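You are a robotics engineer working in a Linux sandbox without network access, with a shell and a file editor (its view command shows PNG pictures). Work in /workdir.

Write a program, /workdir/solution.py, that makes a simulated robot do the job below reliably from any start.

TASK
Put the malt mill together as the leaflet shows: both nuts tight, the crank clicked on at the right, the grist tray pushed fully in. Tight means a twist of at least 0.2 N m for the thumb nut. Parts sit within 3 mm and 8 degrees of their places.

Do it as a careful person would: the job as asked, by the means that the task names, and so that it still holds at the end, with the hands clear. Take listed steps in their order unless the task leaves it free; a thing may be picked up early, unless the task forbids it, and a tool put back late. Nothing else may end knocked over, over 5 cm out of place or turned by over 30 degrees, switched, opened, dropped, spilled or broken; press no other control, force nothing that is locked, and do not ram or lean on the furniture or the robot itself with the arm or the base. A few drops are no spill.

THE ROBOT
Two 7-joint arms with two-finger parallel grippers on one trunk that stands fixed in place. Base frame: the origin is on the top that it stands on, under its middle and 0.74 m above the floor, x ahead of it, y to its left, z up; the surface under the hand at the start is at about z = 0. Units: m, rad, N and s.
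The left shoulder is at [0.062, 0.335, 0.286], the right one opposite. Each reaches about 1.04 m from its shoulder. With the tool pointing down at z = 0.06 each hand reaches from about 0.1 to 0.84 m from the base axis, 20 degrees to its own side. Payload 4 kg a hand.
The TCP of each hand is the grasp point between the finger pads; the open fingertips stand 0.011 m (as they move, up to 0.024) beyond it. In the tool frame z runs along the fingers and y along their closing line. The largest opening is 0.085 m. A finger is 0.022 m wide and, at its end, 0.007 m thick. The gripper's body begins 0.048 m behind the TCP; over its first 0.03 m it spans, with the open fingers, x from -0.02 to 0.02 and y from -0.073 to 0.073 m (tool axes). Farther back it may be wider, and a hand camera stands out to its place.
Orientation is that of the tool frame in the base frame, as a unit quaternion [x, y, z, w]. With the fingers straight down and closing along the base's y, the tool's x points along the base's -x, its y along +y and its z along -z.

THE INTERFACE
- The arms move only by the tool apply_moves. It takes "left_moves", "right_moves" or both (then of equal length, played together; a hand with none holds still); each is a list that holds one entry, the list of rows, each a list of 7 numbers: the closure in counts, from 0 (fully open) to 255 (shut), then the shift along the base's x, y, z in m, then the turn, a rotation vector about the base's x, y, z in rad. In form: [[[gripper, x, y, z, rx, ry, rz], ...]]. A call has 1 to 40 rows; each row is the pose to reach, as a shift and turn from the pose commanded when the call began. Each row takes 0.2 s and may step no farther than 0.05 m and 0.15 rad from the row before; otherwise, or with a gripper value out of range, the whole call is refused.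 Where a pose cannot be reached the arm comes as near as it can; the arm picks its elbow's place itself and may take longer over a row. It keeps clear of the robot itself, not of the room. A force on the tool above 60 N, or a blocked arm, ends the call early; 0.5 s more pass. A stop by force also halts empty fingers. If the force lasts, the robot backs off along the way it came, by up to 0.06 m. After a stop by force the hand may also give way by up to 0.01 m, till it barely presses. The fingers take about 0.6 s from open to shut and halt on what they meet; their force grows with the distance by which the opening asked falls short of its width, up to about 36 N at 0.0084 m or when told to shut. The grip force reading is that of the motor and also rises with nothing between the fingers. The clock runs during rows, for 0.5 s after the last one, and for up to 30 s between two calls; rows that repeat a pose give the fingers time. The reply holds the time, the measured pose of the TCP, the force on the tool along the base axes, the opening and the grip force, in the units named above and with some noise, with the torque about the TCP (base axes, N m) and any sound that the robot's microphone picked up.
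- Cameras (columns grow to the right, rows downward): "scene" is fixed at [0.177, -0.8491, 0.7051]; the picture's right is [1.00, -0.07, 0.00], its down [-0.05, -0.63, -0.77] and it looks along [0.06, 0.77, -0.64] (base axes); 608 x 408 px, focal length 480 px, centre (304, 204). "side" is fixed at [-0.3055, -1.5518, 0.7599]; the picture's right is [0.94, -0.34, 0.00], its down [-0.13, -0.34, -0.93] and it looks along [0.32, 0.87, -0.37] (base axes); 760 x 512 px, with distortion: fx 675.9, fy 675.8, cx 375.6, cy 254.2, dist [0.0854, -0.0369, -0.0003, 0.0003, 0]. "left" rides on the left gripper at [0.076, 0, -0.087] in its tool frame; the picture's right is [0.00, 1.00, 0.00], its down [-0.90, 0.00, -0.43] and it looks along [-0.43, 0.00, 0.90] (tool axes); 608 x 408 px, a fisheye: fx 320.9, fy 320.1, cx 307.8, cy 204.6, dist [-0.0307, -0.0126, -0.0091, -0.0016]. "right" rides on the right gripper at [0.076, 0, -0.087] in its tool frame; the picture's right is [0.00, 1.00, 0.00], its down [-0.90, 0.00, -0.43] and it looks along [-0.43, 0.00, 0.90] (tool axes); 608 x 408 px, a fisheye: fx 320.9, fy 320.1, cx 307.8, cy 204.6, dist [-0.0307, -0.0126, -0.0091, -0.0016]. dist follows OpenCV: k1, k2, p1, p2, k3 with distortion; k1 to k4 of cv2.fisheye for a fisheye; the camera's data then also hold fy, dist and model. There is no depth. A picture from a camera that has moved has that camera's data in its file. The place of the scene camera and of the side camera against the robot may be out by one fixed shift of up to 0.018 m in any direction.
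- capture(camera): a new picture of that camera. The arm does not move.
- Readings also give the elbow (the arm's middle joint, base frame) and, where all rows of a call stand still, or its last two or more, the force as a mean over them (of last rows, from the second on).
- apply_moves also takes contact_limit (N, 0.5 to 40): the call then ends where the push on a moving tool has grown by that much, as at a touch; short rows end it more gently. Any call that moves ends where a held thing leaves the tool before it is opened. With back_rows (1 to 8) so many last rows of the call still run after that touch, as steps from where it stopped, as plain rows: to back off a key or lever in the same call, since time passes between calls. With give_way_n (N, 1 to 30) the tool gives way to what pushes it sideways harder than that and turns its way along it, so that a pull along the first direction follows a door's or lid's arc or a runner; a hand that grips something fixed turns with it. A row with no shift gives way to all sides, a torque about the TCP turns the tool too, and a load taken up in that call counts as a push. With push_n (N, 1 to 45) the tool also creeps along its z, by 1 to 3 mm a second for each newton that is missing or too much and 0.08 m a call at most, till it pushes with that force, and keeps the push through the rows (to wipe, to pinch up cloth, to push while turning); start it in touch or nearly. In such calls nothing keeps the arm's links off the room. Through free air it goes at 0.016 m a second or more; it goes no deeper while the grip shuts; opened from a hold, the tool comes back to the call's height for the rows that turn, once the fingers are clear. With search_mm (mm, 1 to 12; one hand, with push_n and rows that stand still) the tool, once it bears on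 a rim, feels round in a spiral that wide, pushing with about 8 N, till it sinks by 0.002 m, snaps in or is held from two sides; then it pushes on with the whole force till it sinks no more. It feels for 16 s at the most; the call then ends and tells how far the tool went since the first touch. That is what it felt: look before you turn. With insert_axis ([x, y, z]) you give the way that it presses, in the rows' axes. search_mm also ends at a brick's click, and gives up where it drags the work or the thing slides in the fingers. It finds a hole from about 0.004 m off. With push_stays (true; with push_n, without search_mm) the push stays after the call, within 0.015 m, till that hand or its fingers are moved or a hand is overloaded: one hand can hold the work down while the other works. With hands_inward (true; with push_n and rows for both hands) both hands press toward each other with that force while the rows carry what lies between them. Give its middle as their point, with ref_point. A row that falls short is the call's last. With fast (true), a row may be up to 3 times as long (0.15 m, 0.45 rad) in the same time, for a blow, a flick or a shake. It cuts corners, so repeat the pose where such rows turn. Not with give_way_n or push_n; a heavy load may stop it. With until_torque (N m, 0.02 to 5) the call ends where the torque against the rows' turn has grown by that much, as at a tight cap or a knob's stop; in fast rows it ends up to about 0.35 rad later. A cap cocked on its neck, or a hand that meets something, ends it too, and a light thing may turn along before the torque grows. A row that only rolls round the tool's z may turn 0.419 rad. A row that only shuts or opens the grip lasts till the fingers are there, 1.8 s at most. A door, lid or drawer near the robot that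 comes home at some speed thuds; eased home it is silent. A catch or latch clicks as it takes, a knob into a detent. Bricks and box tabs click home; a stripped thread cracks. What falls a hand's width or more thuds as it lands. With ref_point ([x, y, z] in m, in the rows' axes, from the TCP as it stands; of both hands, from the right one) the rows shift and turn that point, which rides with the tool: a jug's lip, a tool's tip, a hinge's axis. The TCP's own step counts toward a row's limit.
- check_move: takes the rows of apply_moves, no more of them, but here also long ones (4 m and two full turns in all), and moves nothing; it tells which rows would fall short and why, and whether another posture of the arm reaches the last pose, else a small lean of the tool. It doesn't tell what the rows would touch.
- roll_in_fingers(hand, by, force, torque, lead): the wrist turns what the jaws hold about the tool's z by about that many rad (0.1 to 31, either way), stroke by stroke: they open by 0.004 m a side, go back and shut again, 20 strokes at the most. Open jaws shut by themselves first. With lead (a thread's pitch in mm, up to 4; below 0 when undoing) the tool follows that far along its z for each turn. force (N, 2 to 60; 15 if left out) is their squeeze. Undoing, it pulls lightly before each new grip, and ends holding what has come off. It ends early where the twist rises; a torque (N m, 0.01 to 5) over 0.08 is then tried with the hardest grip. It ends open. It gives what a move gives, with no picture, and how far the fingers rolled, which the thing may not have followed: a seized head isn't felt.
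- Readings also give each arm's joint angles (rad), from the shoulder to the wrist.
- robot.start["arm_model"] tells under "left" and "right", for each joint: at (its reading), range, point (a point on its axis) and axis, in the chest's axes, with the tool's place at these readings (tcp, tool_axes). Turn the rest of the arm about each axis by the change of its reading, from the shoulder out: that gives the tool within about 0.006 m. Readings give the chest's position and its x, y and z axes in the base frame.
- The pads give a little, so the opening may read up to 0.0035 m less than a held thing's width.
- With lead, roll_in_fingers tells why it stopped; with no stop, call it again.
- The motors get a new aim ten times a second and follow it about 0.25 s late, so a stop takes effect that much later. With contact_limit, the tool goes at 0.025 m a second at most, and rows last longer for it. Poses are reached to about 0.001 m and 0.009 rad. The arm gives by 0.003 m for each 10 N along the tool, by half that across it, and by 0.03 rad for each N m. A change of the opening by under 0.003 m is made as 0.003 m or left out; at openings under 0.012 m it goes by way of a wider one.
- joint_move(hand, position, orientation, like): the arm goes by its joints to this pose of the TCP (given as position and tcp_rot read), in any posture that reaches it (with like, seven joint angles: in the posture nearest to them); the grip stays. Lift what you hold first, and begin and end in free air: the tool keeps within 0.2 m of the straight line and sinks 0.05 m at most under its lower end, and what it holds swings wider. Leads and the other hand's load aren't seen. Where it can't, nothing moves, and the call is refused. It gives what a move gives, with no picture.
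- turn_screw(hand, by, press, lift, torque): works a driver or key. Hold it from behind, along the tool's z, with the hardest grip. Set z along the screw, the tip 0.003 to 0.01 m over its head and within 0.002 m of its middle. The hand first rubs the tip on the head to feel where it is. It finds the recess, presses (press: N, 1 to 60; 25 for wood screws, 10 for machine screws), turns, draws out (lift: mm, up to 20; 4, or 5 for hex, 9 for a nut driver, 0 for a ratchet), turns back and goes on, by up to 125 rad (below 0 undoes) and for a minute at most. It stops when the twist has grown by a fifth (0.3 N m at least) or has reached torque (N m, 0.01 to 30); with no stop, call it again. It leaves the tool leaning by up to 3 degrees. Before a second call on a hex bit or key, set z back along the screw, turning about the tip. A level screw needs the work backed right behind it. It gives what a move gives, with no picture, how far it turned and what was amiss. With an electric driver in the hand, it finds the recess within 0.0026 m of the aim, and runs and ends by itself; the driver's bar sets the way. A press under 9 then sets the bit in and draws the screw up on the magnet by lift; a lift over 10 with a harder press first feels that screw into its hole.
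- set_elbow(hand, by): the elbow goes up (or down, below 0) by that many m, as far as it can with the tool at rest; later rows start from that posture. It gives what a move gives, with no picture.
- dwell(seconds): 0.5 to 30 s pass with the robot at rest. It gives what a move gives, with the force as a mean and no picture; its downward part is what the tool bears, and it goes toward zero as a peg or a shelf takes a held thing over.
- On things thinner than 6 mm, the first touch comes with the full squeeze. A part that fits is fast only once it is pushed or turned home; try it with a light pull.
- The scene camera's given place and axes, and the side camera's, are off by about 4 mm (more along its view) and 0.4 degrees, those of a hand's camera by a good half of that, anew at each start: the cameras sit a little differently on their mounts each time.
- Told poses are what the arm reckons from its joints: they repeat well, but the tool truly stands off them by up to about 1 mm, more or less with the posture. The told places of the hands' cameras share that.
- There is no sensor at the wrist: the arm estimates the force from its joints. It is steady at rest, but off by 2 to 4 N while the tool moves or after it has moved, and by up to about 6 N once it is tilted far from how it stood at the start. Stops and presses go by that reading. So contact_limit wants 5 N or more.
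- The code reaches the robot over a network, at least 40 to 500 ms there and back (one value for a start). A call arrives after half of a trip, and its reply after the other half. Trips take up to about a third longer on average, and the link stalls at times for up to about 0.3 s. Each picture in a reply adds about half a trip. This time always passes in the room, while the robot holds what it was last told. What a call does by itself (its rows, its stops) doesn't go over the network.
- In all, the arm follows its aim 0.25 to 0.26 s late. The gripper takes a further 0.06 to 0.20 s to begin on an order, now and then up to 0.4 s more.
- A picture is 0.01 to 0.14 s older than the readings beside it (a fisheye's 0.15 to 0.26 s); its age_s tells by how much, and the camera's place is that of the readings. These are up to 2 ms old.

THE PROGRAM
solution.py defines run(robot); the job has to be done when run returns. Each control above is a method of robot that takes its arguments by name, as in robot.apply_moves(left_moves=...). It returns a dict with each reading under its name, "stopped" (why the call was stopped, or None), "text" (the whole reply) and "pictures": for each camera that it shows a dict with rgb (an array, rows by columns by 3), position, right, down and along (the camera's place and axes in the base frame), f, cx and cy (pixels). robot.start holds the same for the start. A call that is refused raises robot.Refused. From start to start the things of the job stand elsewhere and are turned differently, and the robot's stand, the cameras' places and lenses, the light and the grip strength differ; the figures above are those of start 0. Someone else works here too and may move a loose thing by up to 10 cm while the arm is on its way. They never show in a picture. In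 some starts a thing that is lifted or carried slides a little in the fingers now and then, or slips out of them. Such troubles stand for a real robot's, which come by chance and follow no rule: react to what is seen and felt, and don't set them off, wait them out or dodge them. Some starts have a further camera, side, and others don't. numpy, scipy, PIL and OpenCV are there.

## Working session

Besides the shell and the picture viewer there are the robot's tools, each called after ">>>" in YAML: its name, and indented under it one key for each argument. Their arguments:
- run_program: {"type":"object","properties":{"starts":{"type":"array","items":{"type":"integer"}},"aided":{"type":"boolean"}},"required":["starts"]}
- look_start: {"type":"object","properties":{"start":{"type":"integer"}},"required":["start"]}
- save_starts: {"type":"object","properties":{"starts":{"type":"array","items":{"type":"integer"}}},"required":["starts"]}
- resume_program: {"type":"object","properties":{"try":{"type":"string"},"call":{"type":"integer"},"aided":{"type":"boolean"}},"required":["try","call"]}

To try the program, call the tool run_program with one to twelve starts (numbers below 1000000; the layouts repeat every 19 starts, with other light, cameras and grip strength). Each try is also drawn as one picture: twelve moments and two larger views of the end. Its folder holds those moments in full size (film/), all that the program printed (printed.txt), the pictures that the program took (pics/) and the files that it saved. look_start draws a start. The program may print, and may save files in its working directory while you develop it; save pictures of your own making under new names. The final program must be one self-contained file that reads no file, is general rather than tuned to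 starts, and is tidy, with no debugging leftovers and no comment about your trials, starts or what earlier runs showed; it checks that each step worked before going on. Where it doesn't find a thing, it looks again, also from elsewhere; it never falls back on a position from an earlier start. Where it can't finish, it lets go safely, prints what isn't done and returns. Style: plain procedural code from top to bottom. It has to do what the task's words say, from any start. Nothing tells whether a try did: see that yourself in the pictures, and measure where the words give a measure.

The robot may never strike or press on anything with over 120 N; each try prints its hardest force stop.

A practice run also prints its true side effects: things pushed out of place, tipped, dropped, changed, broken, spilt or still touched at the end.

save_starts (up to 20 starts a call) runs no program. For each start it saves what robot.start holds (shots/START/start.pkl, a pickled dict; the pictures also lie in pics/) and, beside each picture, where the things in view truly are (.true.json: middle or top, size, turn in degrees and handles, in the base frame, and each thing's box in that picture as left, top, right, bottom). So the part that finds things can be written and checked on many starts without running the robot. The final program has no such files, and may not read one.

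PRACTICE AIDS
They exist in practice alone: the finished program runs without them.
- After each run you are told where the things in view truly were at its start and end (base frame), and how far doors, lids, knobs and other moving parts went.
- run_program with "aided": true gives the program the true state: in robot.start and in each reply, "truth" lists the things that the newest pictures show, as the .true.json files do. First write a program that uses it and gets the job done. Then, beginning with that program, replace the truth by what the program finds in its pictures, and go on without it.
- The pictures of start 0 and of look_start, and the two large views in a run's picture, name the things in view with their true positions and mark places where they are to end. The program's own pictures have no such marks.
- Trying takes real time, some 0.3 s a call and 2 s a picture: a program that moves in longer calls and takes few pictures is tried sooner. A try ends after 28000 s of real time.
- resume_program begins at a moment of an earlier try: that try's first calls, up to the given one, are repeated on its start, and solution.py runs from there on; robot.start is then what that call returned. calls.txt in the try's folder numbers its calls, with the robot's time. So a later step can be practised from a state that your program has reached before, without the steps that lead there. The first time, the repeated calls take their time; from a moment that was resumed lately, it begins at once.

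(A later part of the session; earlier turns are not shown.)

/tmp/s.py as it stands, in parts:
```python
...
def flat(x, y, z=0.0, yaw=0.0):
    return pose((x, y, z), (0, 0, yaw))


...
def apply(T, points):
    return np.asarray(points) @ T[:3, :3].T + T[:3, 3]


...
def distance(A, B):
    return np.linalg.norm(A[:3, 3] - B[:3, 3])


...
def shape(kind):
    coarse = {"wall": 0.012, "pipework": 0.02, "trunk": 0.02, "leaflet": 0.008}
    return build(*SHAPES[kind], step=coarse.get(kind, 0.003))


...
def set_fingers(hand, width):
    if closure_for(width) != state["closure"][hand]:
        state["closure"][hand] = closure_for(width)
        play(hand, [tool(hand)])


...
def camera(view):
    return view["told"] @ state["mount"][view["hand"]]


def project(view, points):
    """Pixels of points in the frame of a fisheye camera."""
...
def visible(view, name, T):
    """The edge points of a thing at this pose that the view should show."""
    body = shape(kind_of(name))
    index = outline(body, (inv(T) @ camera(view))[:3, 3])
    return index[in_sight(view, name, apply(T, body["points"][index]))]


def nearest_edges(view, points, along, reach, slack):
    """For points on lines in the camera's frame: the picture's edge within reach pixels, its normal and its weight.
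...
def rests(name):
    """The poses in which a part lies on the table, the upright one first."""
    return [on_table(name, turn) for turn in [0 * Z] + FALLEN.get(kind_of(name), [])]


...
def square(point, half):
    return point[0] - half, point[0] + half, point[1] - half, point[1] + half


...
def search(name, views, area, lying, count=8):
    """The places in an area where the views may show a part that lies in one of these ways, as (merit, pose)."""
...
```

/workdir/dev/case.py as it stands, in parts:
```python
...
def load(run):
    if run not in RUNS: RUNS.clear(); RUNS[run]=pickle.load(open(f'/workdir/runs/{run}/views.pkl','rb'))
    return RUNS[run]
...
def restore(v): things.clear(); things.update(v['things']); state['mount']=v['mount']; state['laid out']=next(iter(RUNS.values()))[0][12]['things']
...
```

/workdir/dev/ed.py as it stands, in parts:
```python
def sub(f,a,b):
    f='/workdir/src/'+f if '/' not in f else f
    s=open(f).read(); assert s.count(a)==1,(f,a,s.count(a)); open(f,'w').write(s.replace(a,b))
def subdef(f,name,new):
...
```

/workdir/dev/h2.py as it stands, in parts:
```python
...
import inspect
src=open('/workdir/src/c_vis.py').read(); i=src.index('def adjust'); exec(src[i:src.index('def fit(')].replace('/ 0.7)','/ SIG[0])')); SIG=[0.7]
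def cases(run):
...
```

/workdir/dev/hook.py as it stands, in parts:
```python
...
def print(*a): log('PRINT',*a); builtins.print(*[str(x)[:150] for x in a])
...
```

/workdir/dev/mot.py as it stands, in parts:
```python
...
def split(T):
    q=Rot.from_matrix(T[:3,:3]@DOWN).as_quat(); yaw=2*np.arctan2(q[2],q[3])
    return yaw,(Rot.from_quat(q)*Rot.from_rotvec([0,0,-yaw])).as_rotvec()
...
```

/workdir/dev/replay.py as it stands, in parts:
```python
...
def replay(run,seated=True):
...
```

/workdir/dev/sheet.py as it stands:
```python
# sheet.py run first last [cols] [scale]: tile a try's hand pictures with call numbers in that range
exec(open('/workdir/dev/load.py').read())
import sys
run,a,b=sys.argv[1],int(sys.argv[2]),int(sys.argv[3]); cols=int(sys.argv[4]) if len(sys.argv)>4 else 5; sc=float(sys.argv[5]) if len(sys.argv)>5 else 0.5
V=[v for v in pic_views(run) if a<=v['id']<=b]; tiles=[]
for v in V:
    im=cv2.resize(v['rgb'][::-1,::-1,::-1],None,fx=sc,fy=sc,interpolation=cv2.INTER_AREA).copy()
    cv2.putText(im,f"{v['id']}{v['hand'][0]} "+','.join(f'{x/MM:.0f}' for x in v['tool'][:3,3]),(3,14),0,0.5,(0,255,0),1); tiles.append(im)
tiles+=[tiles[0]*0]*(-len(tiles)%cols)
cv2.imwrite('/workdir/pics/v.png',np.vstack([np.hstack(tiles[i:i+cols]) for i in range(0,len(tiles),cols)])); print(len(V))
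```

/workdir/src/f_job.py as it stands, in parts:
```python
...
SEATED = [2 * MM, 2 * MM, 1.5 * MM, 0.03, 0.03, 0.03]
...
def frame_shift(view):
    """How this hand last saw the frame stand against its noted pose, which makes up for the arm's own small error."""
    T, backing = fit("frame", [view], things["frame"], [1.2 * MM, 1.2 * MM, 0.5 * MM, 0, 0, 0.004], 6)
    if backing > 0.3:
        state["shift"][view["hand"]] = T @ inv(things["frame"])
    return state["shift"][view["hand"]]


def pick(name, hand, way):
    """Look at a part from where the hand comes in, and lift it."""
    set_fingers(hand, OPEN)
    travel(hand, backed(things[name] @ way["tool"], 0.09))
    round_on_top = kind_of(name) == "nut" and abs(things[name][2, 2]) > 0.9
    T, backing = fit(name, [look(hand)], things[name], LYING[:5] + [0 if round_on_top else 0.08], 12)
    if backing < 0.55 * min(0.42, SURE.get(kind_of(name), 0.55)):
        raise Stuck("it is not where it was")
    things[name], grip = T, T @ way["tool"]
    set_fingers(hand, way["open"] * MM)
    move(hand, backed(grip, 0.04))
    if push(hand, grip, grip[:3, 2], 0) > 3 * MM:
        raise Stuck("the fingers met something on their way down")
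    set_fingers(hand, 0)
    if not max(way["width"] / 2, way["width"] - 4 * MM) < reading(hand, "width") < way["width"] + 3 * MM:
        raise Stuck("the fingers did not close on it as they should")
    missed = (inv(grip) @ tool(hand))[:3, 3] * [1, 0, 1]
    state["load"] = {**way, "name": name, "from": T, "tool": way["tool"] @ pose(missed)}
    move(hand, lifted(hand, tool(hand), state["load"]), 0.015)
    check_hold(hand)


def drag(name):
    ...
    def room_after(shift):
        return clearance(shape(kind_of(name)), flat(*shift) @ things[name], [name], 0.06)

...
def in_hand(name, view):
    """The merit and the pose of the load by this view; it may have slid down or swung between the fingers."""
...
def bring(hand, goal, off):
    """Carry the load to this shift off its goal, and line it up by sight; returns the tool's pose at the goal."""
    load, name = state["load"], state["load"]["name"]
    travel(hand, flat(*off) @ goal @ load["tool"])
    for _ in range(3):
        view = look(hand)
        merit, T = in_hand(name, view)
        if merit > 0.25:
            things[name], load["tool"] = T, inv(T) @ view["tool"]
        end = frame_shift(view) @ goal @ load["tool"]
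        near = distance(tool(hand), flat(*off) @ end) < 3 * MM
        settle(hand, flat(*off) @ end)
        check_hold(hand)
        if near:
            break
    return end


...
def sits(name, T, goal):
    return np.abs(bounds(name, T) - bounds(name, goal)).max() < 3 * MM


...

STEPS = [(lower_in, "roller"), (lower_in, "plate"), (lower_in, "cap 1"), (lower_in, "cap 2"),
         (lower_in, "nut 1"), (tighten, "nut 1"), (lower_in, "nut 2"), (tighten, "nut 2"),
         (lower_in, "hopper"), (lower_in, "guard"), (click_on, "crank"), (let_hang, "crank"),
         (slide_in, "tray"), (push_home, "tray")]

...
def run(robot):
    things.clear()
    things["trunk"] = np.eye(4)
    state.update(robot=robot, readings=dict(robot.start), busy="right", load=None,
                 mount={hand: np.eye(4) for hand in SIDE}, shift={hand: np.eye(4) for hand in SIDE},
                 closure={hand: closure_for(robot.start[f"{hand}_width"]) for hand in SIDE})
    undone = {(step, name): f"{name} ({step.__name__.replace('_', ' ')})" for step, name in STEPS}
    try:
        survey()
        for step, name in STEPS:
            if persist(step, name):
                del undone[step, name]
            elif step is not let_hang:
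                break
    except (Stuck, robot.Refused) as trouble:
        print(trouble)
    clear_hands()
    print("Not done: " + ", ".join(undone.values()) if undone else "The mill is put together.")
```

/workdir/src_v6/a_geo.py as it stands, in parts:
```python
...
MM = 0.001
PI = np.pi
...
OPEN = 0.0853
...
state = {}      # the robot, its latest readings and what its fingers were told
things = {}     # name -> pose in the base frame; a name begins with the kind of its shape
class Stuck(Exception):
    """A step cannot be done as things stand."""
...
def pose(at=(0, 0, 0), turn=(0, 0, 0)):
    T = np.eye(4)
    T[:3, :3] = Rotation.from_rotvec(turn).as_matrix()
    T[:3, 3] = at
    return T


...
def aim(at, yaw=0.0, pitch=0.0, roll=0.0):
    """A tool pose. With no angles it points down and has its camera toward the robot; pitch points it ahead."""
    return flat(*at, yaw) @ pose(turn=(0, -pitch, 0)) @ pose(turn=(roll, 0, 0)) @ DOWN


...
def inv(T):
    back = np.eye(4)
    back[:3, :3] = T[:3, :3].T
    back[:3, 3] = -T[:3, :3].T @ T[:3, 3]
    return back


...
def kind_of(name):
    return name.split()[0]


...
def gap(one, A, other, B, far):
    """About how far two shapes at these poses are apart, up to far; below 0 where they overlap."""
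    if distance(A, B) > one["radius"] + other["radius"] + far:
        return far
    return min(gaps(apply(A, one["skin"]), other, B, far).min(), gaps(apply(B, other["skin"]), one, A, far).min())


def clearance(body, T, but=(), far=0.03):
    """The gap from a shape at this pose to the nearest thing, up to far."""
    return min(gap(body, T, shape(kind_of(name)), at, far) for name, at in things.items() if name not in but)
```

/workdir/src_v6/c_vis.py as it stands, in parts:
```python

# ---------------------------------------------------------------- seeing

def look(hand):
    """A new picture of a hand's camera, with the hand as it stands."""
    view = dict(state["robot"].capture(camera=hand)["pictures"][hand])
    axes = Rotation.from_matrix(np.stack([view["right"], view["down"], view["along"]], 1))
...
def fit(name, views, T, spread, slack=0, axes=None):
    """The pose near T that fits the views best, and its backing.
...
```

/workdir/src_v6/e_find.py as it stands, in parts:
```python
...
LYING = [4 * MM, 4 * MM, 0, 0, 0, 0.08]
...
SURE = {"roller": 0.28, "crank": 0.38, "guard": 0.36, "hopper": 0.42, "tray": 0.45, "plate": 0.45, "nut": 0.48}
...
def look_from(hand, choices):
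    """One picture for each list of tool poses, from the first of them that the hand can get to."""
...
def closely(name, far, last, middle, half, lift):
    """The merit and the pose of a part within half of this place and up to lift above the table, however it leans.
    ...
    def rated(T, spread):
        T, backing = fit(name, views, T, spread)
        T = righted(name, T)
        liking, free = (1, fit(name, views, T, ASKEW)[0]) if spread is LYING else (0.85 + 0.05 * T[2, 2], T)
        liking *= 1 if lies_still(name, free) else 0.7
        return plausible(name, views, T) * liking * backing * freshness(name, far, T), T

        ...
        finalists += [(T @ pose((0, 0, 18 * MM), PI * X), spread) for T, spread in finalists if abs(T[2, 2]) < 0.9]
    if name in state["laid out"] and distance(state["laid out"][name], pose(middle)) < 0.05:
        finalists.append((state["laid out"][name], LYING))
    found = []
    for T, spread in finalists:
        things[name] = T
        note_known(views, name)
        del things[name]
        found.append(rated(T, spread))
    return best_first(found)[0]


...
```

```bash
cd /workdir; cat /tmp/t7.py; echo ------; cat /tmp/t8.py; echo -----; cat dev/replay.py; echo ----; cat dev/ed.py; echo ---; cat dev/hook.py; echo ---; cat dev/case.py; ls runs | tail -60
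```

```text
exec(open('/workdir/dev/replay.py').read())
V=replay('043_start215'); things.pop('tray'); vs=[V[i] for i in (451,454,457)]; note_known(vs)
for m,T in search('tray',vs,square((0.333,-0.271),0.03),rests('tray'),2)[:6]: print('search',round(m,3),T[2].round(2),T[:2,3].round(3),round(fit('tray',vs,T,LYING)[1],3))
T=max((T for m,T in search('tray',vs,square((0.333,-0.271),0.03),rests('tray')[:1],2)),key=lambda T:fit('tray',vs,T,LYING)[1])
for w in (vs,vs[:1],vs[1:2],vs[2:],[V[464]]): print('true upright',[round(fit('tray',w,U,LYING,4)[1],2) for U in (T,T@FLIP)],[len(visible(w[0],'tray',U)) for U in (T,T@FLIP)])
T=things['frame']@flat(0.001,0,0.004); print('seat, true flipped',[round(fit('tray',[V[508]],U,SEATED,8)[1],2) for U in (T,T@FLIP)])
V[494]['width']=8; T=things['frame']@flat(-0.099,0,0.01)
for U in (T,T@FLIP): things['tray']=U; m,W=in_hand('tray',V[494]); print('in hand, true flipped',round(m,2),round(fit('tray',[V[494]],W,IN_HAND)[1],2))
------
exec(open('/workdir/dev/case.py').read().split("if __name__")[0])
FLIP=pose((0,0,0.04),PI*X); R={'pick':[],'hand':[],'seat':[],'hopper':[],'guard':[]}
for f in sorted(glob.glob('/workdir/runs/03[269]_*/views.pkl')):
    run=f.split('/')[-2]; Vs=load(run)[0]
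    for i,w in enumerate(Vs):
        for name,T0,T,b in w['fits'][:1]:
            if name=='tray' and T[2,2]>0.95 and b>0.25:
                v=view(run,i); restore(v); k='hand' if v['width']<20 else 'seat' if distance(T,things['frame'])<0.01 else 'pick'
                a,c=(fit('tray',[v],U,LYING if k=='pick' else SEATED,4)[1] for U in (T,T@FLIP)); R[k].append((round(a/c,2),round(a,2),run[-3:]))
            if name=='guard' and T[2,3]>0.16 and w['width']>80:
                v=view(run,i); restore(v); things['guard']=T; R['guard'].append((round(b,2),run[-3:])); R['hopper'].append((round(fit('hopper',[v],things['hopper'],SEATED,8)[1],2),run[-3:]))
for k,r in R.items(): r.sort(); print(k,len(r),r[:5],r[len(r)//2],r[-1])
-----
# replay(run): survey of a self-contained try from its pictures (cached); returns its views by picture number
exec(open('/workdir/dev/load.py').read())
import os
def replay(run,seated=True):
    V=pic_views(run); f=f'/workdir/dev/cache_{run}.pkl'; things.clear(); hi=V[:6]
    if os.path.exists(f): laid,state['mount']=pickle.load(open(f,'rb')); things.update(laid)
    else:
        things['trunk']=np.eye(4); state['mount']={h:np.eye(4) for h in SIDE}
        find_frame(hi); find_leaflet(hi); calibrate('right',hi[4:]+V[6:9]); calibrate('left',hi[1:3]+V[9:12]); find_leaflet(hi); find_parts(hi)
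        laid=dict(things); pickle.dump((laid,state['mount']),open(f,'wb'))
    state['laid out']=laid; state['overview']=hi
    if seated:
        for n in list(things):
            if kind_of(n) in SEATS: things[n]=things['frame']@flat(*np.array(SEATS[kind_of(n)][0][n.endswith('2')])*MM*[1,1,110/116 if 'nut' in n else 1])
        things['crank']=on_shaft(0)
    return {v['id']:v for v in V}
FLIP=pose((0,0,0.04),PI*X)
----
def sub(f,a,b):
    f='/workdir/src/'+f if '/' not in f else f
    s=open(f).read(); assert s.count(a)==1,(f,a,s.count(a)); open(f,'w').write(s.replace(a,b))
def subdef(f,name,new):
    import re
    f='/workdir/src/'+f
    s=open(f).read(); m=re.search(rf'^def {name}\(.*?(?=^\S|\Z)',s,re.S|re.M) if 0 else None
    i=s.index(f'\ndef {name}(')+1; lines=s[i:].split('\n'); n=1
    while n<len(lines) and (not lines[n] or lines[n][0]==' '): n+=1
    while not lines[n-1]: n-=1
    open(f,'w').write(s[:i]+new.strip('\n')+'\n'+'\n'.join(lines[n:]))
---
# development wrapper: logs calls, fits and truth into log.txt, and keeps the views
exec(open('/workdir/dev/load.py').read())
import traceback,builtins,copy,os
LOG=open('log.txt','w'); VIEWS=[]; SNAP={}; NCALL=[0]; TRUTH={}; T0=time.time(); LIMIT=3000
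class TimeUp(BaseException): pass
def log(*a): builtins.print(*a,file=LOG,flush=True)
def print(*a): log('PRINT',*a); builtins.print(*[str(x)[:150] for x in a])
def mm(v): return '('+','.join(f'{x/MM:.1f}' for x in v)+')'
def m0(v): return '('+','.join(f'{x/MM:.0f}' for x in v)+')'
def dg(v): return '('+','.join(f'{np.degrees(x):.1f}' for x in v)+')'
def middle_of(name,T): b=shape(kind_of(name)); return apply(T,(b['low']+b['high'])/2)
class Proxy:
    def __init__(s,r): s.r=r
    def __getattr__(s,k): return getattr(s.r,k)
    def capture(s,camera):
        r=s.r.capture(camera=camera)
        for t in r.get('truth',[]): TRUTH[t['name'],tuple(t['centre'])]=t
        return r
_call=call
def call(control,**a):
    if time.time()-T0>LIMIT: raise TimeUp
    r=_call(control,**a); NCALL[0]+=1
    h=a.get('hand') or ('left' if 'left_moves' in a else 'right')
    if r['stopped'] or 'heard' in r or control=='roll_in_fingers' or 'contact_limit' in a or 'push_n' in a:
        ex={k:v for k,v in r.items() if not k.startswith(('left','right','chest','text','truth','pictures','stop','arm_model')) and k!='t'}
        log(f"    {control[:5]} t{r['t']} {h[0]} p{mm(r[h+'_position'])} F{r[h+'_force']} w{r[h+'_width']/MM:.1f} q{np.round(r[h+'_joint angles'],1)}",ex,'touch' if 'force on the tool changed' in (r['stopped'] or '') else (r['stopped'] or '')[:150])
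        if 'search_mm' in a: log('      ',[l for l in r['text'].split('\n') if not l.startswith(('left','right','chest','t:'))])
    return r
_look=look
def look(hand):
    v=_look(hand); v['id']=len(VIEWS); v['t']=state['readings']['t']; v['fits']=[]; v['things']=dict(things); v['mount']=dict(state['mount'])
    VIEWS.append({**{k:x for k,x in v.items() if k not in('image','fresh')},'rgb':cv2.imencode('.png',v['rgb'])[1]})
    return v
_fit=fit; QUIET=[0]
def fit(name,views,T,spread,slack=0,axes=None):
    U,b=_fit(name,views,T,spread,slack,axes)
    if not QUIET[0]:
        A=pose(T[:3,3]) if axes is None else axes
        d=A[:3,:3].T@(U[:3,3]-T[:3,3]); r=A[:3,:3].T@turn_of(U@inv(T))
        log(f"    fit {name} v{[v['id'] for v in views]} b{b:.2f} d{mm(d)} r{dg(r)} at{mm(U[:3,3])}")
        for v in views: v['fits'].append((name,T,U,b))
    return U,b
CASES=[]
def _quiet(f):
    def g(*a,**k):
        QUIET[0]+=1; n=len(VIEWS); old=dict(things); t0=time.process_time()
        try: r=f(*a,**k)
        finally: QUIET[0]-=1
        if f.__name__=='in_hand':
            T=things[a[0]]; U=r[1]; A=a[1]['tool']; a[1]['fits'].append((a[0],T,U,r[0]))
            log(f"    fit {a[0]} v[{a[1]['id']}] m{r[0]:.2f} d{mm(A[:3,:3].T@(U@inv(T)@A-A)[:3,3])} r{dg(A[:3,:3].T@turn_of(U@inv(T)))} at{mm(U[:3,3])}")
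        if f.__name__=='find_parts': log('  parts',{n:mm(T[:2,3]) for n,T in things.items()})
        if f.__name__=='look_again' and any(things.get(n) is not old[n] for n in old): log('    moved',[(n,m0(old[n][:3,3]),n in things and m0(things[n][:3,3])) for n in old if things.get(n) is not old[n]])
        if f.__name__=='suspects': log('    suspects',[v['id'] for v in a[1]],[m0(p[0]) for p in r])
        if f.__name__=='closely':
            log('    closely',list(range(n,len(VIEWS))),m0(a[3]),round(r[0],2),r[1] is not None and (m0(middle_of(a[0],r[1])),tilt(r[1])),f'cpu {time.process_time()-t0:.0f}')
            [v['fits'].append((a[0],r[1],r[1],r[0])) for v in VIEWS[n:] if r[1] is not None]
            CASES.append(dict(name=a[0],far=[v['id'] for v in a[1]],close=list(range(n,len(VIEWS))),last=a[2],place=a[3:],result=r,truth=truths(a[0])))
        return r
    return g
def truths(name): return [(t['centre'],t['yaw'],t['tilt']) for t in TRUTH.values() if kind_of(name) in t['name']]
def tilt(T): return round(np.degrees(np.arccos(np.clip(T[2,2],-1,1))))
for _n in ('in_hand','find_parts','find_frame','find_leaflet','suspects','closely','look_again'): globals()[_n]=_quiet(globals()[_n])
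_find_again=find_again
def find_again(name):
    TRUTH.clear()
    try: _find_again(name)
    finally: log('    truth',truths(name))
_choose=choose; _feasible=feasible; NF=[0]
def feasible(*a): NF[0]+=1; return _feasible(*a)
def choose(name,goals,off,*a):
    t0=time.process_time(); n=NF[0]; r=_choose(name,goals,off,*a)
    log(f'  choose {name} of {len(goals)} cpu {time.process_time()-t0:.1f} checks {NF[0]-n}',r and (r[0],'lean',180-tilt(things[name]@r[1]['tool']),180-tilt(r[2]@r[1]['tool']),'to',mm(r[2][:3,3]),tilt(r[2])))
    return r
def _trace(f):
    def g(*a,**k):
        log(f"{'' if f.__name__=='persist' else '  '}{f.__name__} t{state['readings']['t']}",*[getattr(x,'__name__',x) for x in a if isinstance(x,str) or callable(x)],*[f"cost {x['cost']:.1f} w{x['width']/MM:.0f}" for x in a if isinstance(x,dict)])
        if f.__name__ in('persist','take'): SNAP[state['readings']['t'],len(SNAP)]=(getattr(a[0],'__name__','take'),a[f.__name__=='persist'],dict(things),copy.deepcopy({k:v for k,v in state.items() if k not in('robot','readings','overview')}))
        try: r=f(*a,**k)
        except Exception as e:
            if f.__name__=='persist' or not isinstance(e,Stuck): log('EXC',repr(e),'' if isinstance(e,Stuck) else traceback.format_exc()[-700:])
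            raise
        if f.__name__=='calibrate': log('    ',round(r,2),mm(things['frame'][:3,3]),mm(state['mount'][a[0]][:3,3]))
        if f.__name__=='pick': log('    width',reading(a[1],'width'),'grip',reading(a[1],'grip_force'))
        return r
    g.__name__=f.__name__
    return g
for _n in ('persist','take','pick','bring','release','set_down','check_seat','free_hand','find_again','calibrate','drag','put_aside'): globals()[_n]=_trace(globals()[_n])
_run=run
def run(robot):
    try: _run(Proxy(robot))
    except TimeUp: print('time is up')
    finally:
        log('END t',state['readings']['t'],'real',round(time.time()-T0),state['readings'].get('stops so far'))
        pickle.dump((VIEWS,SNAP,CASES),open('views.pkl','wb'))
---
# offline replay of closely() cases.  usage: case.py run [first close view id ...]
exec(open('/workdir/dev/load.py').read())
import sys,warnings,os
def m0(v): return '('+','.join(f'{x/MM:.0f}' for x in v)+')'
def tilt(T): return round(np.degrees(np.arccos(np.clip(T[2,2],-1,1))))
def middle_of(name,T): b=shape(kind_of(name)); return apply(T,(b['low']+b['high'])/2)
RUNS={}
def load(run):
    if run not in RUNS: RUNS.clear(); RUNS[run]=pickle.load(open(f'/workdir/runs/{run}/views.pkl','rb'))
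    return RUNS[run]
def view(run,i):
    v=dict(load(run)[0][i]); v['rgb']=cv2.imdecode(v['rgb'],1); return unpack([v])[0]
def restore(v): things.clear(); things.update(v['things']); state['mount']=v['mount']; state['laid out']=next(iter(RUNS.values()))[0][12]['things']
def far_views(run,ids):
    first=[view(run,i) for i in range(6)]; out=[]
    for i in ids:
        v=view(run,i); b=min(first,key=lambda w:np.abs(w['tool']-v['tool']).sum())
        if np.abs(b['tool']-v['tool']).max()<0.02: note_changes(v,b)
        out.append(v)
    return out
def setup(run,first):
    global look_round
    c=next(c for c in load(run)[2] if c['close'][:1]==[first])
    close=[view(run,i) for i in c['close']]; restore(close[0]); far=far_views(run,c['far'])
    if c['name'] in state['laid out']:
        first=box(*((bounds(c['name'],state['laid out'][c['name']])/MM+[[-5],[5]]).T.ravel()))
        for v in far: cv2.fillConvexPoly(v['fresh'],cv2.convexHull(pixels_of(v,first).round().astype(np.int32)),1)
    look_round=lambda *a:close
    return c,close,far
def place_of(c):
    mid,half,lift=c['place']
    return (mid,half,lift) if lift<0.1 else (mid,half,max(bounds(k,things[k])[1,2] for k in ('frame','hopper') if k in things))
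def crops(close,items,at,half=110,scale=2):
    ims=[]
    for v in close:
        im=draw(v,items,scale,0.8)[::-1,::-1]; u,w=(pixels_of(v,np.array(at))*scale).round().astype(int); h=half*scale
        ims.append(cv2.copyMakeBorder(im,900,900,900,900,0)[w+900-h:w+900+h,u+900-h:u+900+h])
    return np.hstack(ims+[ims[0]*0]*(3-len(ims)))
if __name__=='__main__':
    ims=[]
    for a in sys.argv[1:]:
        if '_' in a: run=a; continue
        c,close,far=setup(run,int(a)); name=c['name']; t0=time.time(); m,T=closely(name,far,c.get('last'),*place_of(c))
        print(run,a,name,m0(c['place'][0]),'->',round(m,2),T is not None and (m0(middle_of(name,T)),tilt(T)),'truth',[(m0(t[0]),t[2]) for t in c['truth'][-2:]],f'{time.time()-t0:.0f}s',flush=True)
        ims.append(crops(close,[(name,T)] if T is not None else [],c['place'][0]))
    cv2.imwrite('/workdir/pics/v.png',np.vstack(ims))
033_start170
033_start171
033_start172
033_start173
034_start169
035_start169
036_start174
036_start175
036_start176
036_start177
036_start178
036_start179
036_start180
036_start181
036_start182
036_start183
036_start184
036_start185
037_start178
037_start179
037_start181
038_start179
039_start187
039_start188
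039_start189
039_start190
039_start191
039_start192
039_start193
039_start194
039_start195
039_start196
039_start198
039_start217
040_start198
041_start217
042_start199
042_start200
042_start201
042_start202
042_start203
042_start204
042_start205
042_start206
042_start207
042_start208
042_start209
042_start236
043_start210
043_start211
043_start212
043_start213
043_start214
043_start215
043_start216
043_start218
043_start219
043_start220
044_start216
045_start216
```

```bash
cd /workdir; cat dev/load.py; cat > /tmp/t9.py <<'EOF'
exec(open('/workdir/dev/case.py').read().split("if __name__")[0])
exec(open('/workdir/dev/replay.py').read().split('\n',2)[2])
def hollow(views,T):
    body=shape('tray'); met=[]
    inside=(abs(body['points'][:,:2])<[0.044,0.028]).all(1)
    for view in views:
        index=visible(view,'tray',T); index=index[inside[index]]; to_camera=inv(camera(view))@T
        if len(index):
            points=apply(to_camera,body['points'][index])
            found,normal,weight=nearest_edges(view,points,body['along'][index]@to_camera[:3,:3].T,2,0)
            met+=list(weight*np.exp(-0.5*(np.linalg.norm(found-project(view,points),axis=1)/0.7)**2))
    return round(float(np.mean(met or 0)),2),len(met)
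V=replay('043_start215'); things.pop('tray'); vs=[V[i] for i in (451,454,457)]
T=max((T for m,T in search('tray',vs,square((0.333,-0.271),0.03),rests('tray')[:1],2)),key=lambda T:fit('tray',vs,T,LYING)[1])
for w in (vs,vs[:1],vs[1:2],vs[2:],[V[464]]): print('true upright',hollow(w,fit('tray',w,T,LYING,4)[0]))
T=things['frame']@flat(0.001,0,0.004); print('seat, true flipped',hollow([V[508]],fit('tray',[V[508]],T,SEATED,8)[0]))
V[494]['width']=8; things['tray']=things['frame']@flat(-0.099,0,0.01)
m,W=in_hand('tray',V[494]); print('in hand, true flipped',hollow([V[494]],W))
for i in sorted(V):
    if 464<i: print(i,V[i]['hand'],V[i]['tool'][:3,3].round(3))
R={'pick':[],'hand':[],'seat':[]}
for f in sorted(glob.glob('/workdir/runs/03[0-9]_*/views.pkl')):
    run=f.split('/')[-2]; Vs=load(run)[0]
    for i,w in enumerate(Vs):
        for name,T0,T,b in w['fits'][:1]:
            if name=='tray' and T[2,2]>0.95 and b>0.25:
                v=view(run,i); restore(v); k='hand' if v['width']<20 else 'seat' if distance(T,things['frame'])<0.01 else 'pick'
                R[k].append((*hollow([v],T),run[-3:],i))
            elif name=='tray': print(run,i,round(b,2),T[2].round(2))
for k,r in R.items(): r.sort(); print(k,len(r),r[:6],r[len(r)//2],r[-1])
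EOF
time python3 /tmp/t9.py
```

```text
import glob,pickle,time
for _f in sorted(glob.glob('/workdir/src/[a-z]_*.py')): exec(compile(open(_f).read(),_f,'exec'))
np.set_printoptions(precision=4, suppress=True, linewidth=200)
def brief(h,tag=''):
    r=state['readings']; print(tag,h[0],'t',r['t'],'p',r[h+'_position'],'tw',round(twist_now(h),1),round(polar(h,tool(h))[3],1),'F',r[h+'_force'],'T',r[h+'_ft_torque'],'w',r[h+'_width'],'q',np.round(r[h+'_joint angles'],1),(r['stopped'] or '')[:90],r.pop('heard',''))
def where(name):
    r=state['robot'].capture(camera='scene'); print('   truth',name,[(t['centre'],t['yaw'],t['tilt'],t['foot_top_z']) for t in r.get('truth',[]) if name in t['name']])
SHOTS=[]
def shot(h,name=None):
    r=state['robot'].capture(camera=h); p=r['pictures'][h]
    SHOTS.append((name,h,p,{k:v for k,v in {**state['readings'],**r}.items() if k not in('pictures','text')}))
def dump(name='shots.pkl'): pickle.dump(SHOTS,open(name,'wb'))
def begin(robot):
    state.update(robot=robot,readings=dict(robot.start),closure={h:float(np.clip(255*(1-robot.start[h+'_width']/0.0853),0,255)) for h in SIDE},busy='right',mount={h:np.eye(4) for h in SIDE})
def from_truth(L):
    out={}; D=np.radians
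    for t in L:
        x,y,z=t['centre']; a=D(t['yaw']); n=t['name'].split()[-1]
        if n=='roller': out[n]=flat(x,y+0.0115,0.0225); out['cradle']=flat(x,y+0.0115); out['frame']=flat(x-0.049,y+0.2605); out['wall']=out['frame']; out['trunk']=np.eye(4)
        if n=='plate': out[n]=flat(x,y,0.004); out['rack']=flat(x,y)
        if n in('cap','nut'):
            k=n+' 1' if n+' 1' not in out else n+' 2'; out[k]=flat(x,y,0,a+PI/2)
        if n in('hopper','guard'): out[n]=flat(x,y,0,a+PI/2)
        if n=='crank': out[n]=flat(x,y,0.011,a)@flat(-0.030,0.0315)
        if n=='tray': out[n]=flat(x,y,0,a+PI/2)@flat(0.0115,0)
        if n=='leaflet' and y>-0.25: out[n]=flat(x,y,0,a+PI/2)@flat(-0.0965,0)
    return out
def true_layout(k):
    import sys; sys.path.insert(0,'/workdir/dev'); from lay import layout
    return from_truth(layout(k%19).values())

def pack(views): return [{k:v for k,v in w.items() if k!='image'} for w in views]
def unpack(views):
    for v in views: v['image']=cv2.GaussianBlur(v['rgb'].astype(np.float32),(0,0),0.6); v['fresh']=np.ones(v['rgb'].shape[:2],np.float32)
    return views
def draw(view,items,scale=2,gamma=1.0):
    im=cv2.resize(view['rgb'][:,:,::-1],None,fx=scale,fy=scale,interpolation=cv2.INTER_CUBIC)
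    im=(255*(im/255.)**gamma).astype(np.uint8)
    for name,T in items:
        i=visible(view,name,T)
        for u,v in (project(view,apply(inv(camera(view))@T,shape(kind_of(name))['points'][i]))+0.5)*scale-0.5:
            cv2.circle(im,(int(u*16),int(v*16)),14,(0,255,0),-1,cv2.LINE_AA,4)
    return im[::-1,::-1].copy()
def start_no():
    import os; return int(os.getcwd().split('start')[-1])

def pic_views(run,limit=None):
    import json,os
    out=[]
    for f in sorted(glob.glob(f'/workdir/runs/{run}/pics/*.json'),key=lambda f:int(os.path.basename(f).split('_')[0]))[:limit]:
        n,h=os.path.basename(f)[:-5].split('_')[:2]
        if h not in SIDE or int(n)==0 or 'true' in f: continue
        v=json.load(open(f)); v['rgb']=cv2.imread(f[:-5]+'.png')[:,:,::-1].copy()
        axes=Rotation.from_matrix(np.stack([v['right'],v['down'],v['along']],1)); told=pose(v['position'],axes.as_rotvec())
        cam=np.eye(4); cam[:3,:3]=Rotation.from_matrix(np.stack([[0,1,0],[-0.904,0,-0.4275],[-0.4275,0,0.904]],1)).as_matrix(); cam[:3,3]=(0.076,0,-0.087)
        v.update(hand=h,told=told,tool=told@inv(cam),width=85,id=int(n)); out.append(v)
    return unpack(out)
true upright (0.48, 270)
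true upright (0.53, 90)
true upright (0.45, 90)
true upright (0.46, 90)
true upright (0.42, 90)
seat, true flipped (0.16, 87)
in hand, true flipped (0.17, 90)
471 right [ 0.279 -0.307  0.142]
473 right [ 0.28  -0.306  0.145]
484 right [ 0.28  -0.223  0.178]
492 right [0.227 0.02  0.084]
494 right [0.226 0.02  0.049]
508 right [0.274 0.019 0.07 ]
031_start149 169 0.47 [ 0.    0.   -1.    0.04]
031_start149 170 0.47 [ 0.    0.   -1.    0.04]
031_start149 171 0.47 [ 0.    0.   -1.    0.04]
031_start149 172 0.61 [ 0.    0.   -1.    0.04]
031_start149 173 0.57 [ 0.01  0.   -1.    0.07]
031_start149 174 0.5 [ 0.    0.   -1.    0.04]
031_start149 175 0.47 [-1.    0.    0.01  0.07]
031_start149 176 0.34 [-1.    0.    0.    0.04]Traceback (most recent call last):
  File "/tmp/t9.py", line 27, in <module>
    v=view(run,i); restore(v); k='hand' if v['width']<20 else 'seat' if distance(T,things['frame'])<0.01 else 'pick'
                   ~~~~~~~^^^
  File "<string>", line 13, in restore
IndexError: list index out of range

real	0m3.110s
user	0m2.581s
sys	0m0.416s
```

```bash
cd /workdir; sed -i "s#v=view(run,i); restore(v); k=#v=view(run,i); things.clear(); things.update(v['things']); state['mount']=v['mount']; k=#; s#^for i in sorted(V):#for i in []:#" /tmp/t9.py; time python3 /tmp/t9.py; python3 dev/sheet.py 043_start215 451 508 4 0.6
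```

```text
true upright (0.48, 270)
true upright (0.53, 90)
true upright (0.45, 90)
true upright (0.46, 90)
true upright (0.42, 90)
seat, true flipped (0.16, 87)
in hand, true flipped (0.17, 90)
031_start149 169 0.47 [ 0.    0.   -1.    0.04]
031_start149 170 0.47 [ 0.    0.   -1.    0.04]
031_start149 171 0.47 [ 0.    0.   -1.    0.04]
031_start149 172 0.61 [ 0.    0.   -1.    0.04]
031_start149 173 0.57 [ 0.01  0.   -1.    0.07]
031_start149 174 0.5 [ 0.    0.   -1.    0.04]
031_start149 175 0.47 [-1.    0.    0.01  0.07]
031_start149 176 0.34 [-1.    0.    0.    0.04]
pick 106 [(0.33, 90, '190', 46), (0.35, 90, '154', 47), (0.35, 90, '192', 60), (0.36, 90, '192', 61), (0.39, 90, '152', 58), (0.42, 90, '180', 43)] (0.62, 90, '175', 73) (0.77, 90, '146', 121)
hand 77 [(0.0, 3, '141', 48), (0.0, 3, '146', 125), (0.0, 3, '159', 55), (0.01, 3, '141', 47), (0.02, 3, '159', 56), (0.02, 3, '194', 47)] (0.21, 3, '192', 63) (0.83, 3, '187', 66)
seat 50 [(0.08, 47, '149', 180), (0.4, 61, '192', 67), (0.4, 62, '155', 69), (0.4, 67, '185', 48), (0.43, 65, '143', 60), (0.45, 65, '184', 45)] (0.53, 49, '181', 60) (0.71, 59, '151', 46)
10
real	0m3.106s
user	0m2.961s
sys	0m0.288s
```

View /workdir/pics/v.png

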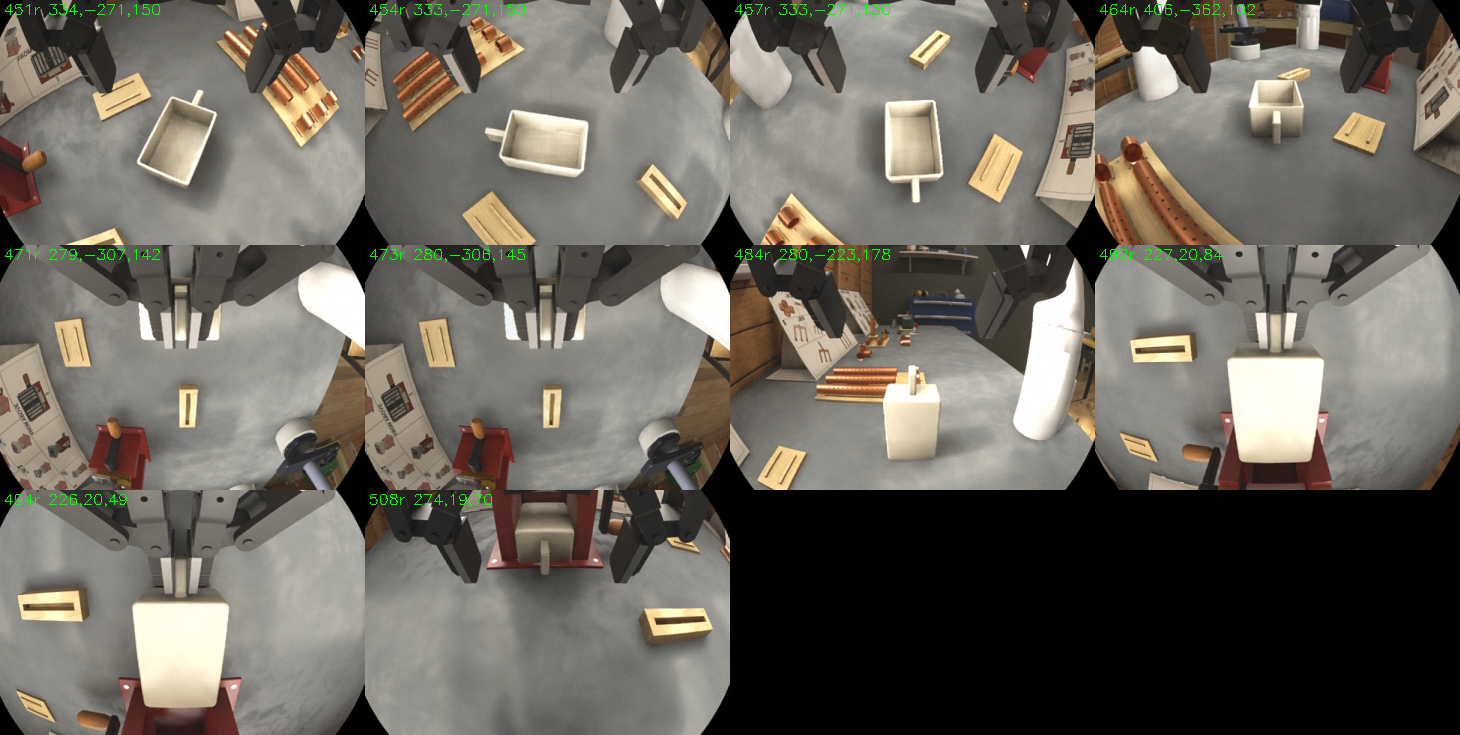

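```bash
cd /workdir; grep -n "tray" runs/031_start149/log.txt | tail -40; tail -12 runs/031_start149/log.txt
```

```text
5:  parts {'trunk': '(0.0,0.0)', 'frame': '(397.5,-29.5)', 'wall': '(397.9,-30.4)', 'pipework': '(397.9,-30.4)', 'leaflet': '(496.4,-124.9)', 'hopper': '(339.6,288.8)', 'tray': '(215.6,-381.5)', 'guard': '(203.9,104.5)', 'roller': '(445.3,-280.9)', 'cradle': '(445.3,-280.9)', 'crank': '(264.5,-245.7)', 'rack': '(265.5,-161.0)', 'plate': '(265.5,-161.0)', 'cap 1': '(232.1,-85.0)', 'cap 2': '(484.6,177.9)', 'nut 1': '(277.7,22.0)', 'nut 2': '(302.0,-37.7)'}
364:persist t1881.4 slide_in tray
365:  take t1881.4 tray
366:  choose tray of 1 cpu 0.9 checks 0 None
367:  choose tray of 288 cpu 3.1 checks 2 ('right', 'lean', 34, 34, 'to', '(198.7,-8.7,0.0)', 0)
368:  pick t1881.4 tray right cost 0.3 w58
369:    fit tray v[162] b0.61 d(-1.7,-0.4,0.0) r(0.0,0.0,-0.5) at(213.9,-381.9,0.0)
375:PRINT tray: it slipped out of the fingers
377:  find_again t1906.0 tray
381:  take t1961.8 tray
382:  choose tray of 1 cpu 0.0 checks 0 None
383:  choose tray of 288 cpu 1.1 checks 0 None
384:  choose tray of 256 cpu 0.1 checks 0 None
385:  choose tray of 288 cpu 1.7 checks 2 ('right', 'lean', 22, 22, 'to', '(198.7,-8.7,40.0)', 180)
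386:  pick t1984.8 tray right cost 0.4 w58
387:    fit tray v[172] b0.61 d(-2.4,-2.4,0.0) r(0.0,0.0,-0.3) at(218.0,-361.9,40.0)
392:    fit tray v[173] b0.57 d(0.3,0.2,0.8) r(0.1,0.2,-0.1) at(198.5,-9.1,69.2)
396:  choose tray of 1 cpu 0.0 checks 0 None
397:  choose tray of 256 cpu 2.6 checks 4 ('right', 'lean', 45, 45, 'to', '(220.0,50.0,45.0)', 90)
398:  pick t2013.1 tray right cost 0.4 w8
399:    fit tray v[174] b0.50 d(-1.2,-0.1,0.0) r(0.0,0.0,-0.1) at(197.5,-8.8,40.0)
404:    fit tray v[175] b0.47 d(0.0,0.7,1.3) r(0.1,-0.7,0.3) at(220.8,49.6,74.6)
408:  choose tray of 1 cpu 2.2 checks 2 ('left', 'lean', 45, 45, 'to', '(370.5,-29.5,10.0)', 0)
409:  pick t2066.5 tray left cost 0.4 w8
410:    fit tray v[176] b0.34 d(-0.3,-0.6,0.0) r(0.0,0.0,0.7) at(219.7,49.4,45.0)
414:    fit tray v[177] b0.36 d(1.2,-1.0,2.3) r(0.3,1.0,0.2) at(300.1,-28.5,50.0)
416:    fit tray v[178] b0.36 d(0.0,-0.0,0.4) r(-0.0,-0.2,0.3) at(299.2,-28.1,23.0)
418:    fit tray v[179] b0.35 d(-0.0,0.0,-0.0) r(-0.0,0.1,0.0) at(299.1,-28.1,23.0)
423:persist t2114.7 push_home tray
425:  check_seat t2130.0 left tray
426:    fit tray v[180] b0.54 d(1.1,-1.0,-2.2) r(0.2,-0.2,-0.0) at(399.7,-30.5,1.8)
    fit frame v[179] b0.60 d(0.1,0.4,-0.1) r(0.0,0.0,-0.0) at(397.7,-29.1,-0.1)
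    apply t2109.6 l p(298.2,-29.9,49.4) F[-1.5, 0.3, -1.0] w7.9 q[ 1.2  0.9 -0.4  2.1  1.5  1.1 -2.9] {} 
    apply t2111.4 l p(298.8,-30.6,40.6) F[-0.6, 1.3, 1.9] w7.9 q[ 1.2  0.9 -0.4  2.1  1.6  1.1 -2.9] {} touch
  release t2111.4 left
persist t2114.7 push_home tray
    apply t2128.1 l p(312.5,-29.6,39.8) F[-2.6, -0.4, -0.9] w0.0 q[ 0.4  1.  -1.1  2.   1.3  1.   1. ] {} touch
  check_seat t2130.0 left tray
    fit tray v[180] b0.54 d(1.1,-1.0,-2.2) r(0.2,-0.2,-0.0) at(399.7,-30.5,1.8)
    fit frame v[180] b0.60 d(0.3,-0.1,-0.1) r(0.0,0.0,-0.0) at(397.9,-29.6,-0.1)
PRINT The mill is put together.
  free_hand t2131.5
END t 2146.7 real 1894 None
```

```bash
cd /workdir; cat > /tmp/e1.py <<'EOF'
exec(open('/workdir/dev/ed.py').read())
subdef('a_geo.py','clearance','''
def clearance(body, T, but=(), far=0.03):
    """The gap from a shape at this pose to the nearest thing, up to far; the hopper on the mill gets a wider berth."""
    berths = {name: 4.5 * MM * (name == "hopper" and at[2, 3] > 0.1) for name, at in things.items() if name not in but}
    return min(gap(body, T, shape(kind_of(name)), things[name], far + berth) - berth for name, berth in berths.items())
''')
subdef('c_vis.py','match','''
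def edges_met(name, view, T, index, reach, tolerance):
    """How well a view backs each of these edge points of a thing at this pose (0 to 1), and their normals in it."""
    body, to_camera = shape(kind_of(name)), inv(camera(view)) @ T
    points = apply(to_camera, body["points"][index])
    found, normal, weight = nearest_edges(view, points, body["along"][index] @ to_camera[:3, :3].T, reach, 0)
    return weight * np.exp(-0.5 * (np.linalg.norm(found - project(view, points), axis=1) / tolerance) ** 2), normal


def match(name, view, T):
    """How well a view backs a thing's outline at this pose, the picture's upright and level edges counting alike."""
    index = visible(view, name, T)
    if len(index) < 12:
        return 0.0
    met, normal = edges_met(name, view, T, index, 3, 1.3)
    return float(np.sqrt(np.prod(met @ normal ** 2 / (normal ** 2).sum(0))))


def turned_over(name, views, T):
    """Whether this is the tray, whose outline is alike both ways up, and the views show its hollow on the far side."""
    def hollow(view, at):
        index = visible(view, name, at)
        index = index[(abs(shape(name)["points"][index, :2]) < [0.044, 0.028]).all(1)]
        return (edges_met(name, view, at, index, 2, 0.7)[0] - 0.26).sum() if len(index) else 0

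    return name == "tray" and sum(hollow(view, T @ OVER) - hollow(view, T) for view in views) > 2
''')
sub('c_vis.py','''# ---------------------------------------------------------------- seeing
''','''# ---------------------------------------------------------------- seeing

OVER = pose((0, 0, 40 * MM), (PI, 0, 0))    # turns the tray over within its outline

''')
sub('e_find.py','''        found.append(rated(T, spread))
    return''','''        found.append(rated(T @ OVER if turned_over(name, views, T) else T, spread))
    return''')
sub('f_job.py','''    T, backing = fit(name, [look(hand)], things[name], LYING[:5] + [0 if round_on_top else 0.08], 12)
    if backing < 0.55 * min(0.42, SURE.get(kind_of(name), 0.55)):
''','''    view = look(hand)
    T, backing = fit(name, [view], things[name], LYING[:5] + [0 if round_on_top else 0.08], 12)
    if backing < 0.55 * min(0.42, SURE.get(kind_of(name), 0.55)) or turned_over(name, [view], T):
''')
subdef('f_job.py','check_seat','''
def seen_on(name, view, goal):
    """Whether the view shows a part on its seat."""
    T, backing = fit(name, [view], goal, SEATED, 8)
    seated = backing > 0.25 and sits(name, T, frame_shift(view) @ goal) and not turned_over(name, [view], T)
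    things[name] = goal if seated else T
    return seated


def check_seat(hand, name, goal):
    """Look at a part that was let go, and make sure that it sits on its seat."""
    set_fingers(hand, OPEN)
    if not seen_on(name, look(hand), goal):
        raise Stuck("it does not sit on its seat")
''')
sub('f_job.py','''STEPS = [(lower_in''','''def look_over(name):
    """Look at the hopper, which only rests on its pins. If it has come off, it and the guard have to be put back."""
    poses = [things["frame"] @ aim((0.021, 0, 0.27), yaw) for yaw in (0, 0.8, -0.8, 1.6, -1.6)]
    views = look_from(state["busy"], [poses])
    if not views:
        raise Stuck("the hand cannot get over it")
    if not seen_on(name, views[0], things[name]):
        del things[name], things["guard"]


STEPS = [(lower_in''')
sub('f_job.py','''(slide_in, "tray"), (push_home, "tray")]''','''(slide_in, "tray"), (push_home, "tray"), (look_over, "hopper"), (lower_in, "hopper"), (lower_in, "guard")]''')
sub('f_job.py','''    undone = {(step, name): f"{name} ({step.__name__.replace('_', ' ')})" for step, name in STEPS}
''','''    undone = list(STEPS)
''')
sub('f_job.py','''del undone[step, name]''','''undone.remove((step, name))''')
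sub('f_job.py','''    print("Not done: " + ", ".join(undone.values()) if undone else "The mill is put together.")''',
'''    missing = ", ".join(f"{name} ({step.__name__.replace('_', ' ')})" for step, name in dict.fromkeys(undone))
    print(f"Not done: {missing}" if undone else "The mill is put together.")''')
EOF
python3 /tmp/e1.py; awk 'length>120{print FILENAME": "FNR}' src/*.py
cat > /tmp/t10.py <<'EOF'
exec(open('/workdir/dev/case.py').read().split("if __name__")[0])
exec(open('/workdir/dev/replay.py').read().split('\n',2)[2])
def ev(views,T):
    def hollow(view, at):
        index = visible(view, 'tray', at)
        index = index[(abs(shape('tray')["points"][index, :2]) < [0.044, 0.028]).all(1)]
        return (edges_met('tray', view, at, index, 2, 0.7)[0] - 0.26).sum() if len(index) else 0
    return round(sum(hollow(view, T @ OVER) - hollow(view, T) for view in views),1)
V=replay('043_start215'); last=things.pop('tray'); vs=[V[i] for i in (451,454,457)]
look_round=lambda *a:vs
m,T=closely('tray',[],None,np.array([0.333,-0.271,0.02]),0.03,0.025); print('215',m,T[2],ev(vs,T))
print('pick flipped hyp',ev([V[464]],fit('tray',[V[464]],T@OVER,LYING,12)[0]))
R={'pick':[],'seat':[],'other':[]}
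for f in sorted(glob.glob('/workdir/runs/0[23][0-9]_*/views.pkl')):
    run=f.split('/')[-2]
    try: Vs=load(run)[0]
    except Exception: continue
    for i,w in enumerate(Vs):
        for name,T0,T,b in w['fits'][:1]:
            if name=='tray' and b>0.25 and w['width']>80 and 'things' in w:
                v=view(run,i); things.clear(); things.update(v['things']); state['mount']=v['mount']
                k='other' if T[2,2]<0.95 else 'seat' if distance(T,things['frame'])<0.01 else 'pick'
                R[k].append((ev([v],T),run,i,T[2].round(1).tolist()[:3]))
for k,r in R.items(): r.sort(); print(k,len(r),r[0],r[len(r)//2],*r[-(6 if k!='other' else 40):],sep='\n   ')
EOF
time python3 /tmp/t10.py
```

```text
215 0.5334849792880297 [ 0. -0.  1.  0.] -59.1
pick flipped hyp 13.5
pick
   178
   (np.float64(-45.7), '031_start146', 121, [-0.0, -0.0, 1.0])
   (np.float64(-32.0), '032_start159', 52, [0.1, -0.0, 1.0])
   (np.float64(-14.8), '036_start180', 43, [0.0, 0.0, 1.0])
   (np.float64(-13.1), '029_start137', 112, [0.0, 0.0, 1.0])
   (np.float64(-12.7), '021_start48', 41, [0.0, 0.0, 1.0])
   (np.float64(-7.0), '029_start137', 108, [0.0, 0.0, 1.0])
   (np.float64(-6.7), '029_start137', 106, [0.0, 0.0, 1.0])
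   (np.float64(-6.1), '029_start137', 129, [0.0, 0.0, 1.0])
seat
   67
   (np.float64(-31.6), '027_start131', 67, [0.0, -0.0, 1.0])
   (np.float64(-15.3), '039_start192', 65, [-0.0, -0.0, 1.0])
   (np.float64(-8.6), '039_start192', 67, [-0.0, 0.0, 1.0])
   (np.float64(-8.5), '032_start155', 69, [-0.0, -0.0, 1.0])
   (np.float64(6.4), '029_start134', 105, [0.0, 0.0, 1.0])
   (np.float64(7.4), '029_start134', 106, [0.0, 0.0, 1.0])
   (np.float64(8.2), '029_start135', 92, [0.0, -0.0, 1.0])
   (np.float64(8.4), '031_start149', 180, [0.0, 0.0, 1.0])
other
   6
   (np.float64(6.5), '031_start149', 176, [-1.0, 0.0, 0.0])
   (np.float64(17.6), '031_start149', 174, [0.0, 0.0, -1.0])
   (np.float64(6.5), '031_start149', 176, [-1.0, 0.0, 0.0])
   (np.float64(12.6), '031_start149', 169, [0.0, 0.0, -1.0])
   (np.float64(13.4), '031_start149', 171, [0.0, 0.0, -1.0])
   (np.float64(17.6), '031_start149', 174, [0.0, 0.0, -1.0])
   (np.float64(25.4), '031_start149', 170, [0.0, 0.0, -1.0])
   (np.float64(32.2), '031_start149', 172, [0.0, 0.0, -1.0])
real	0m24.526s
user	0m18.157s
sys	0m1.955s
```

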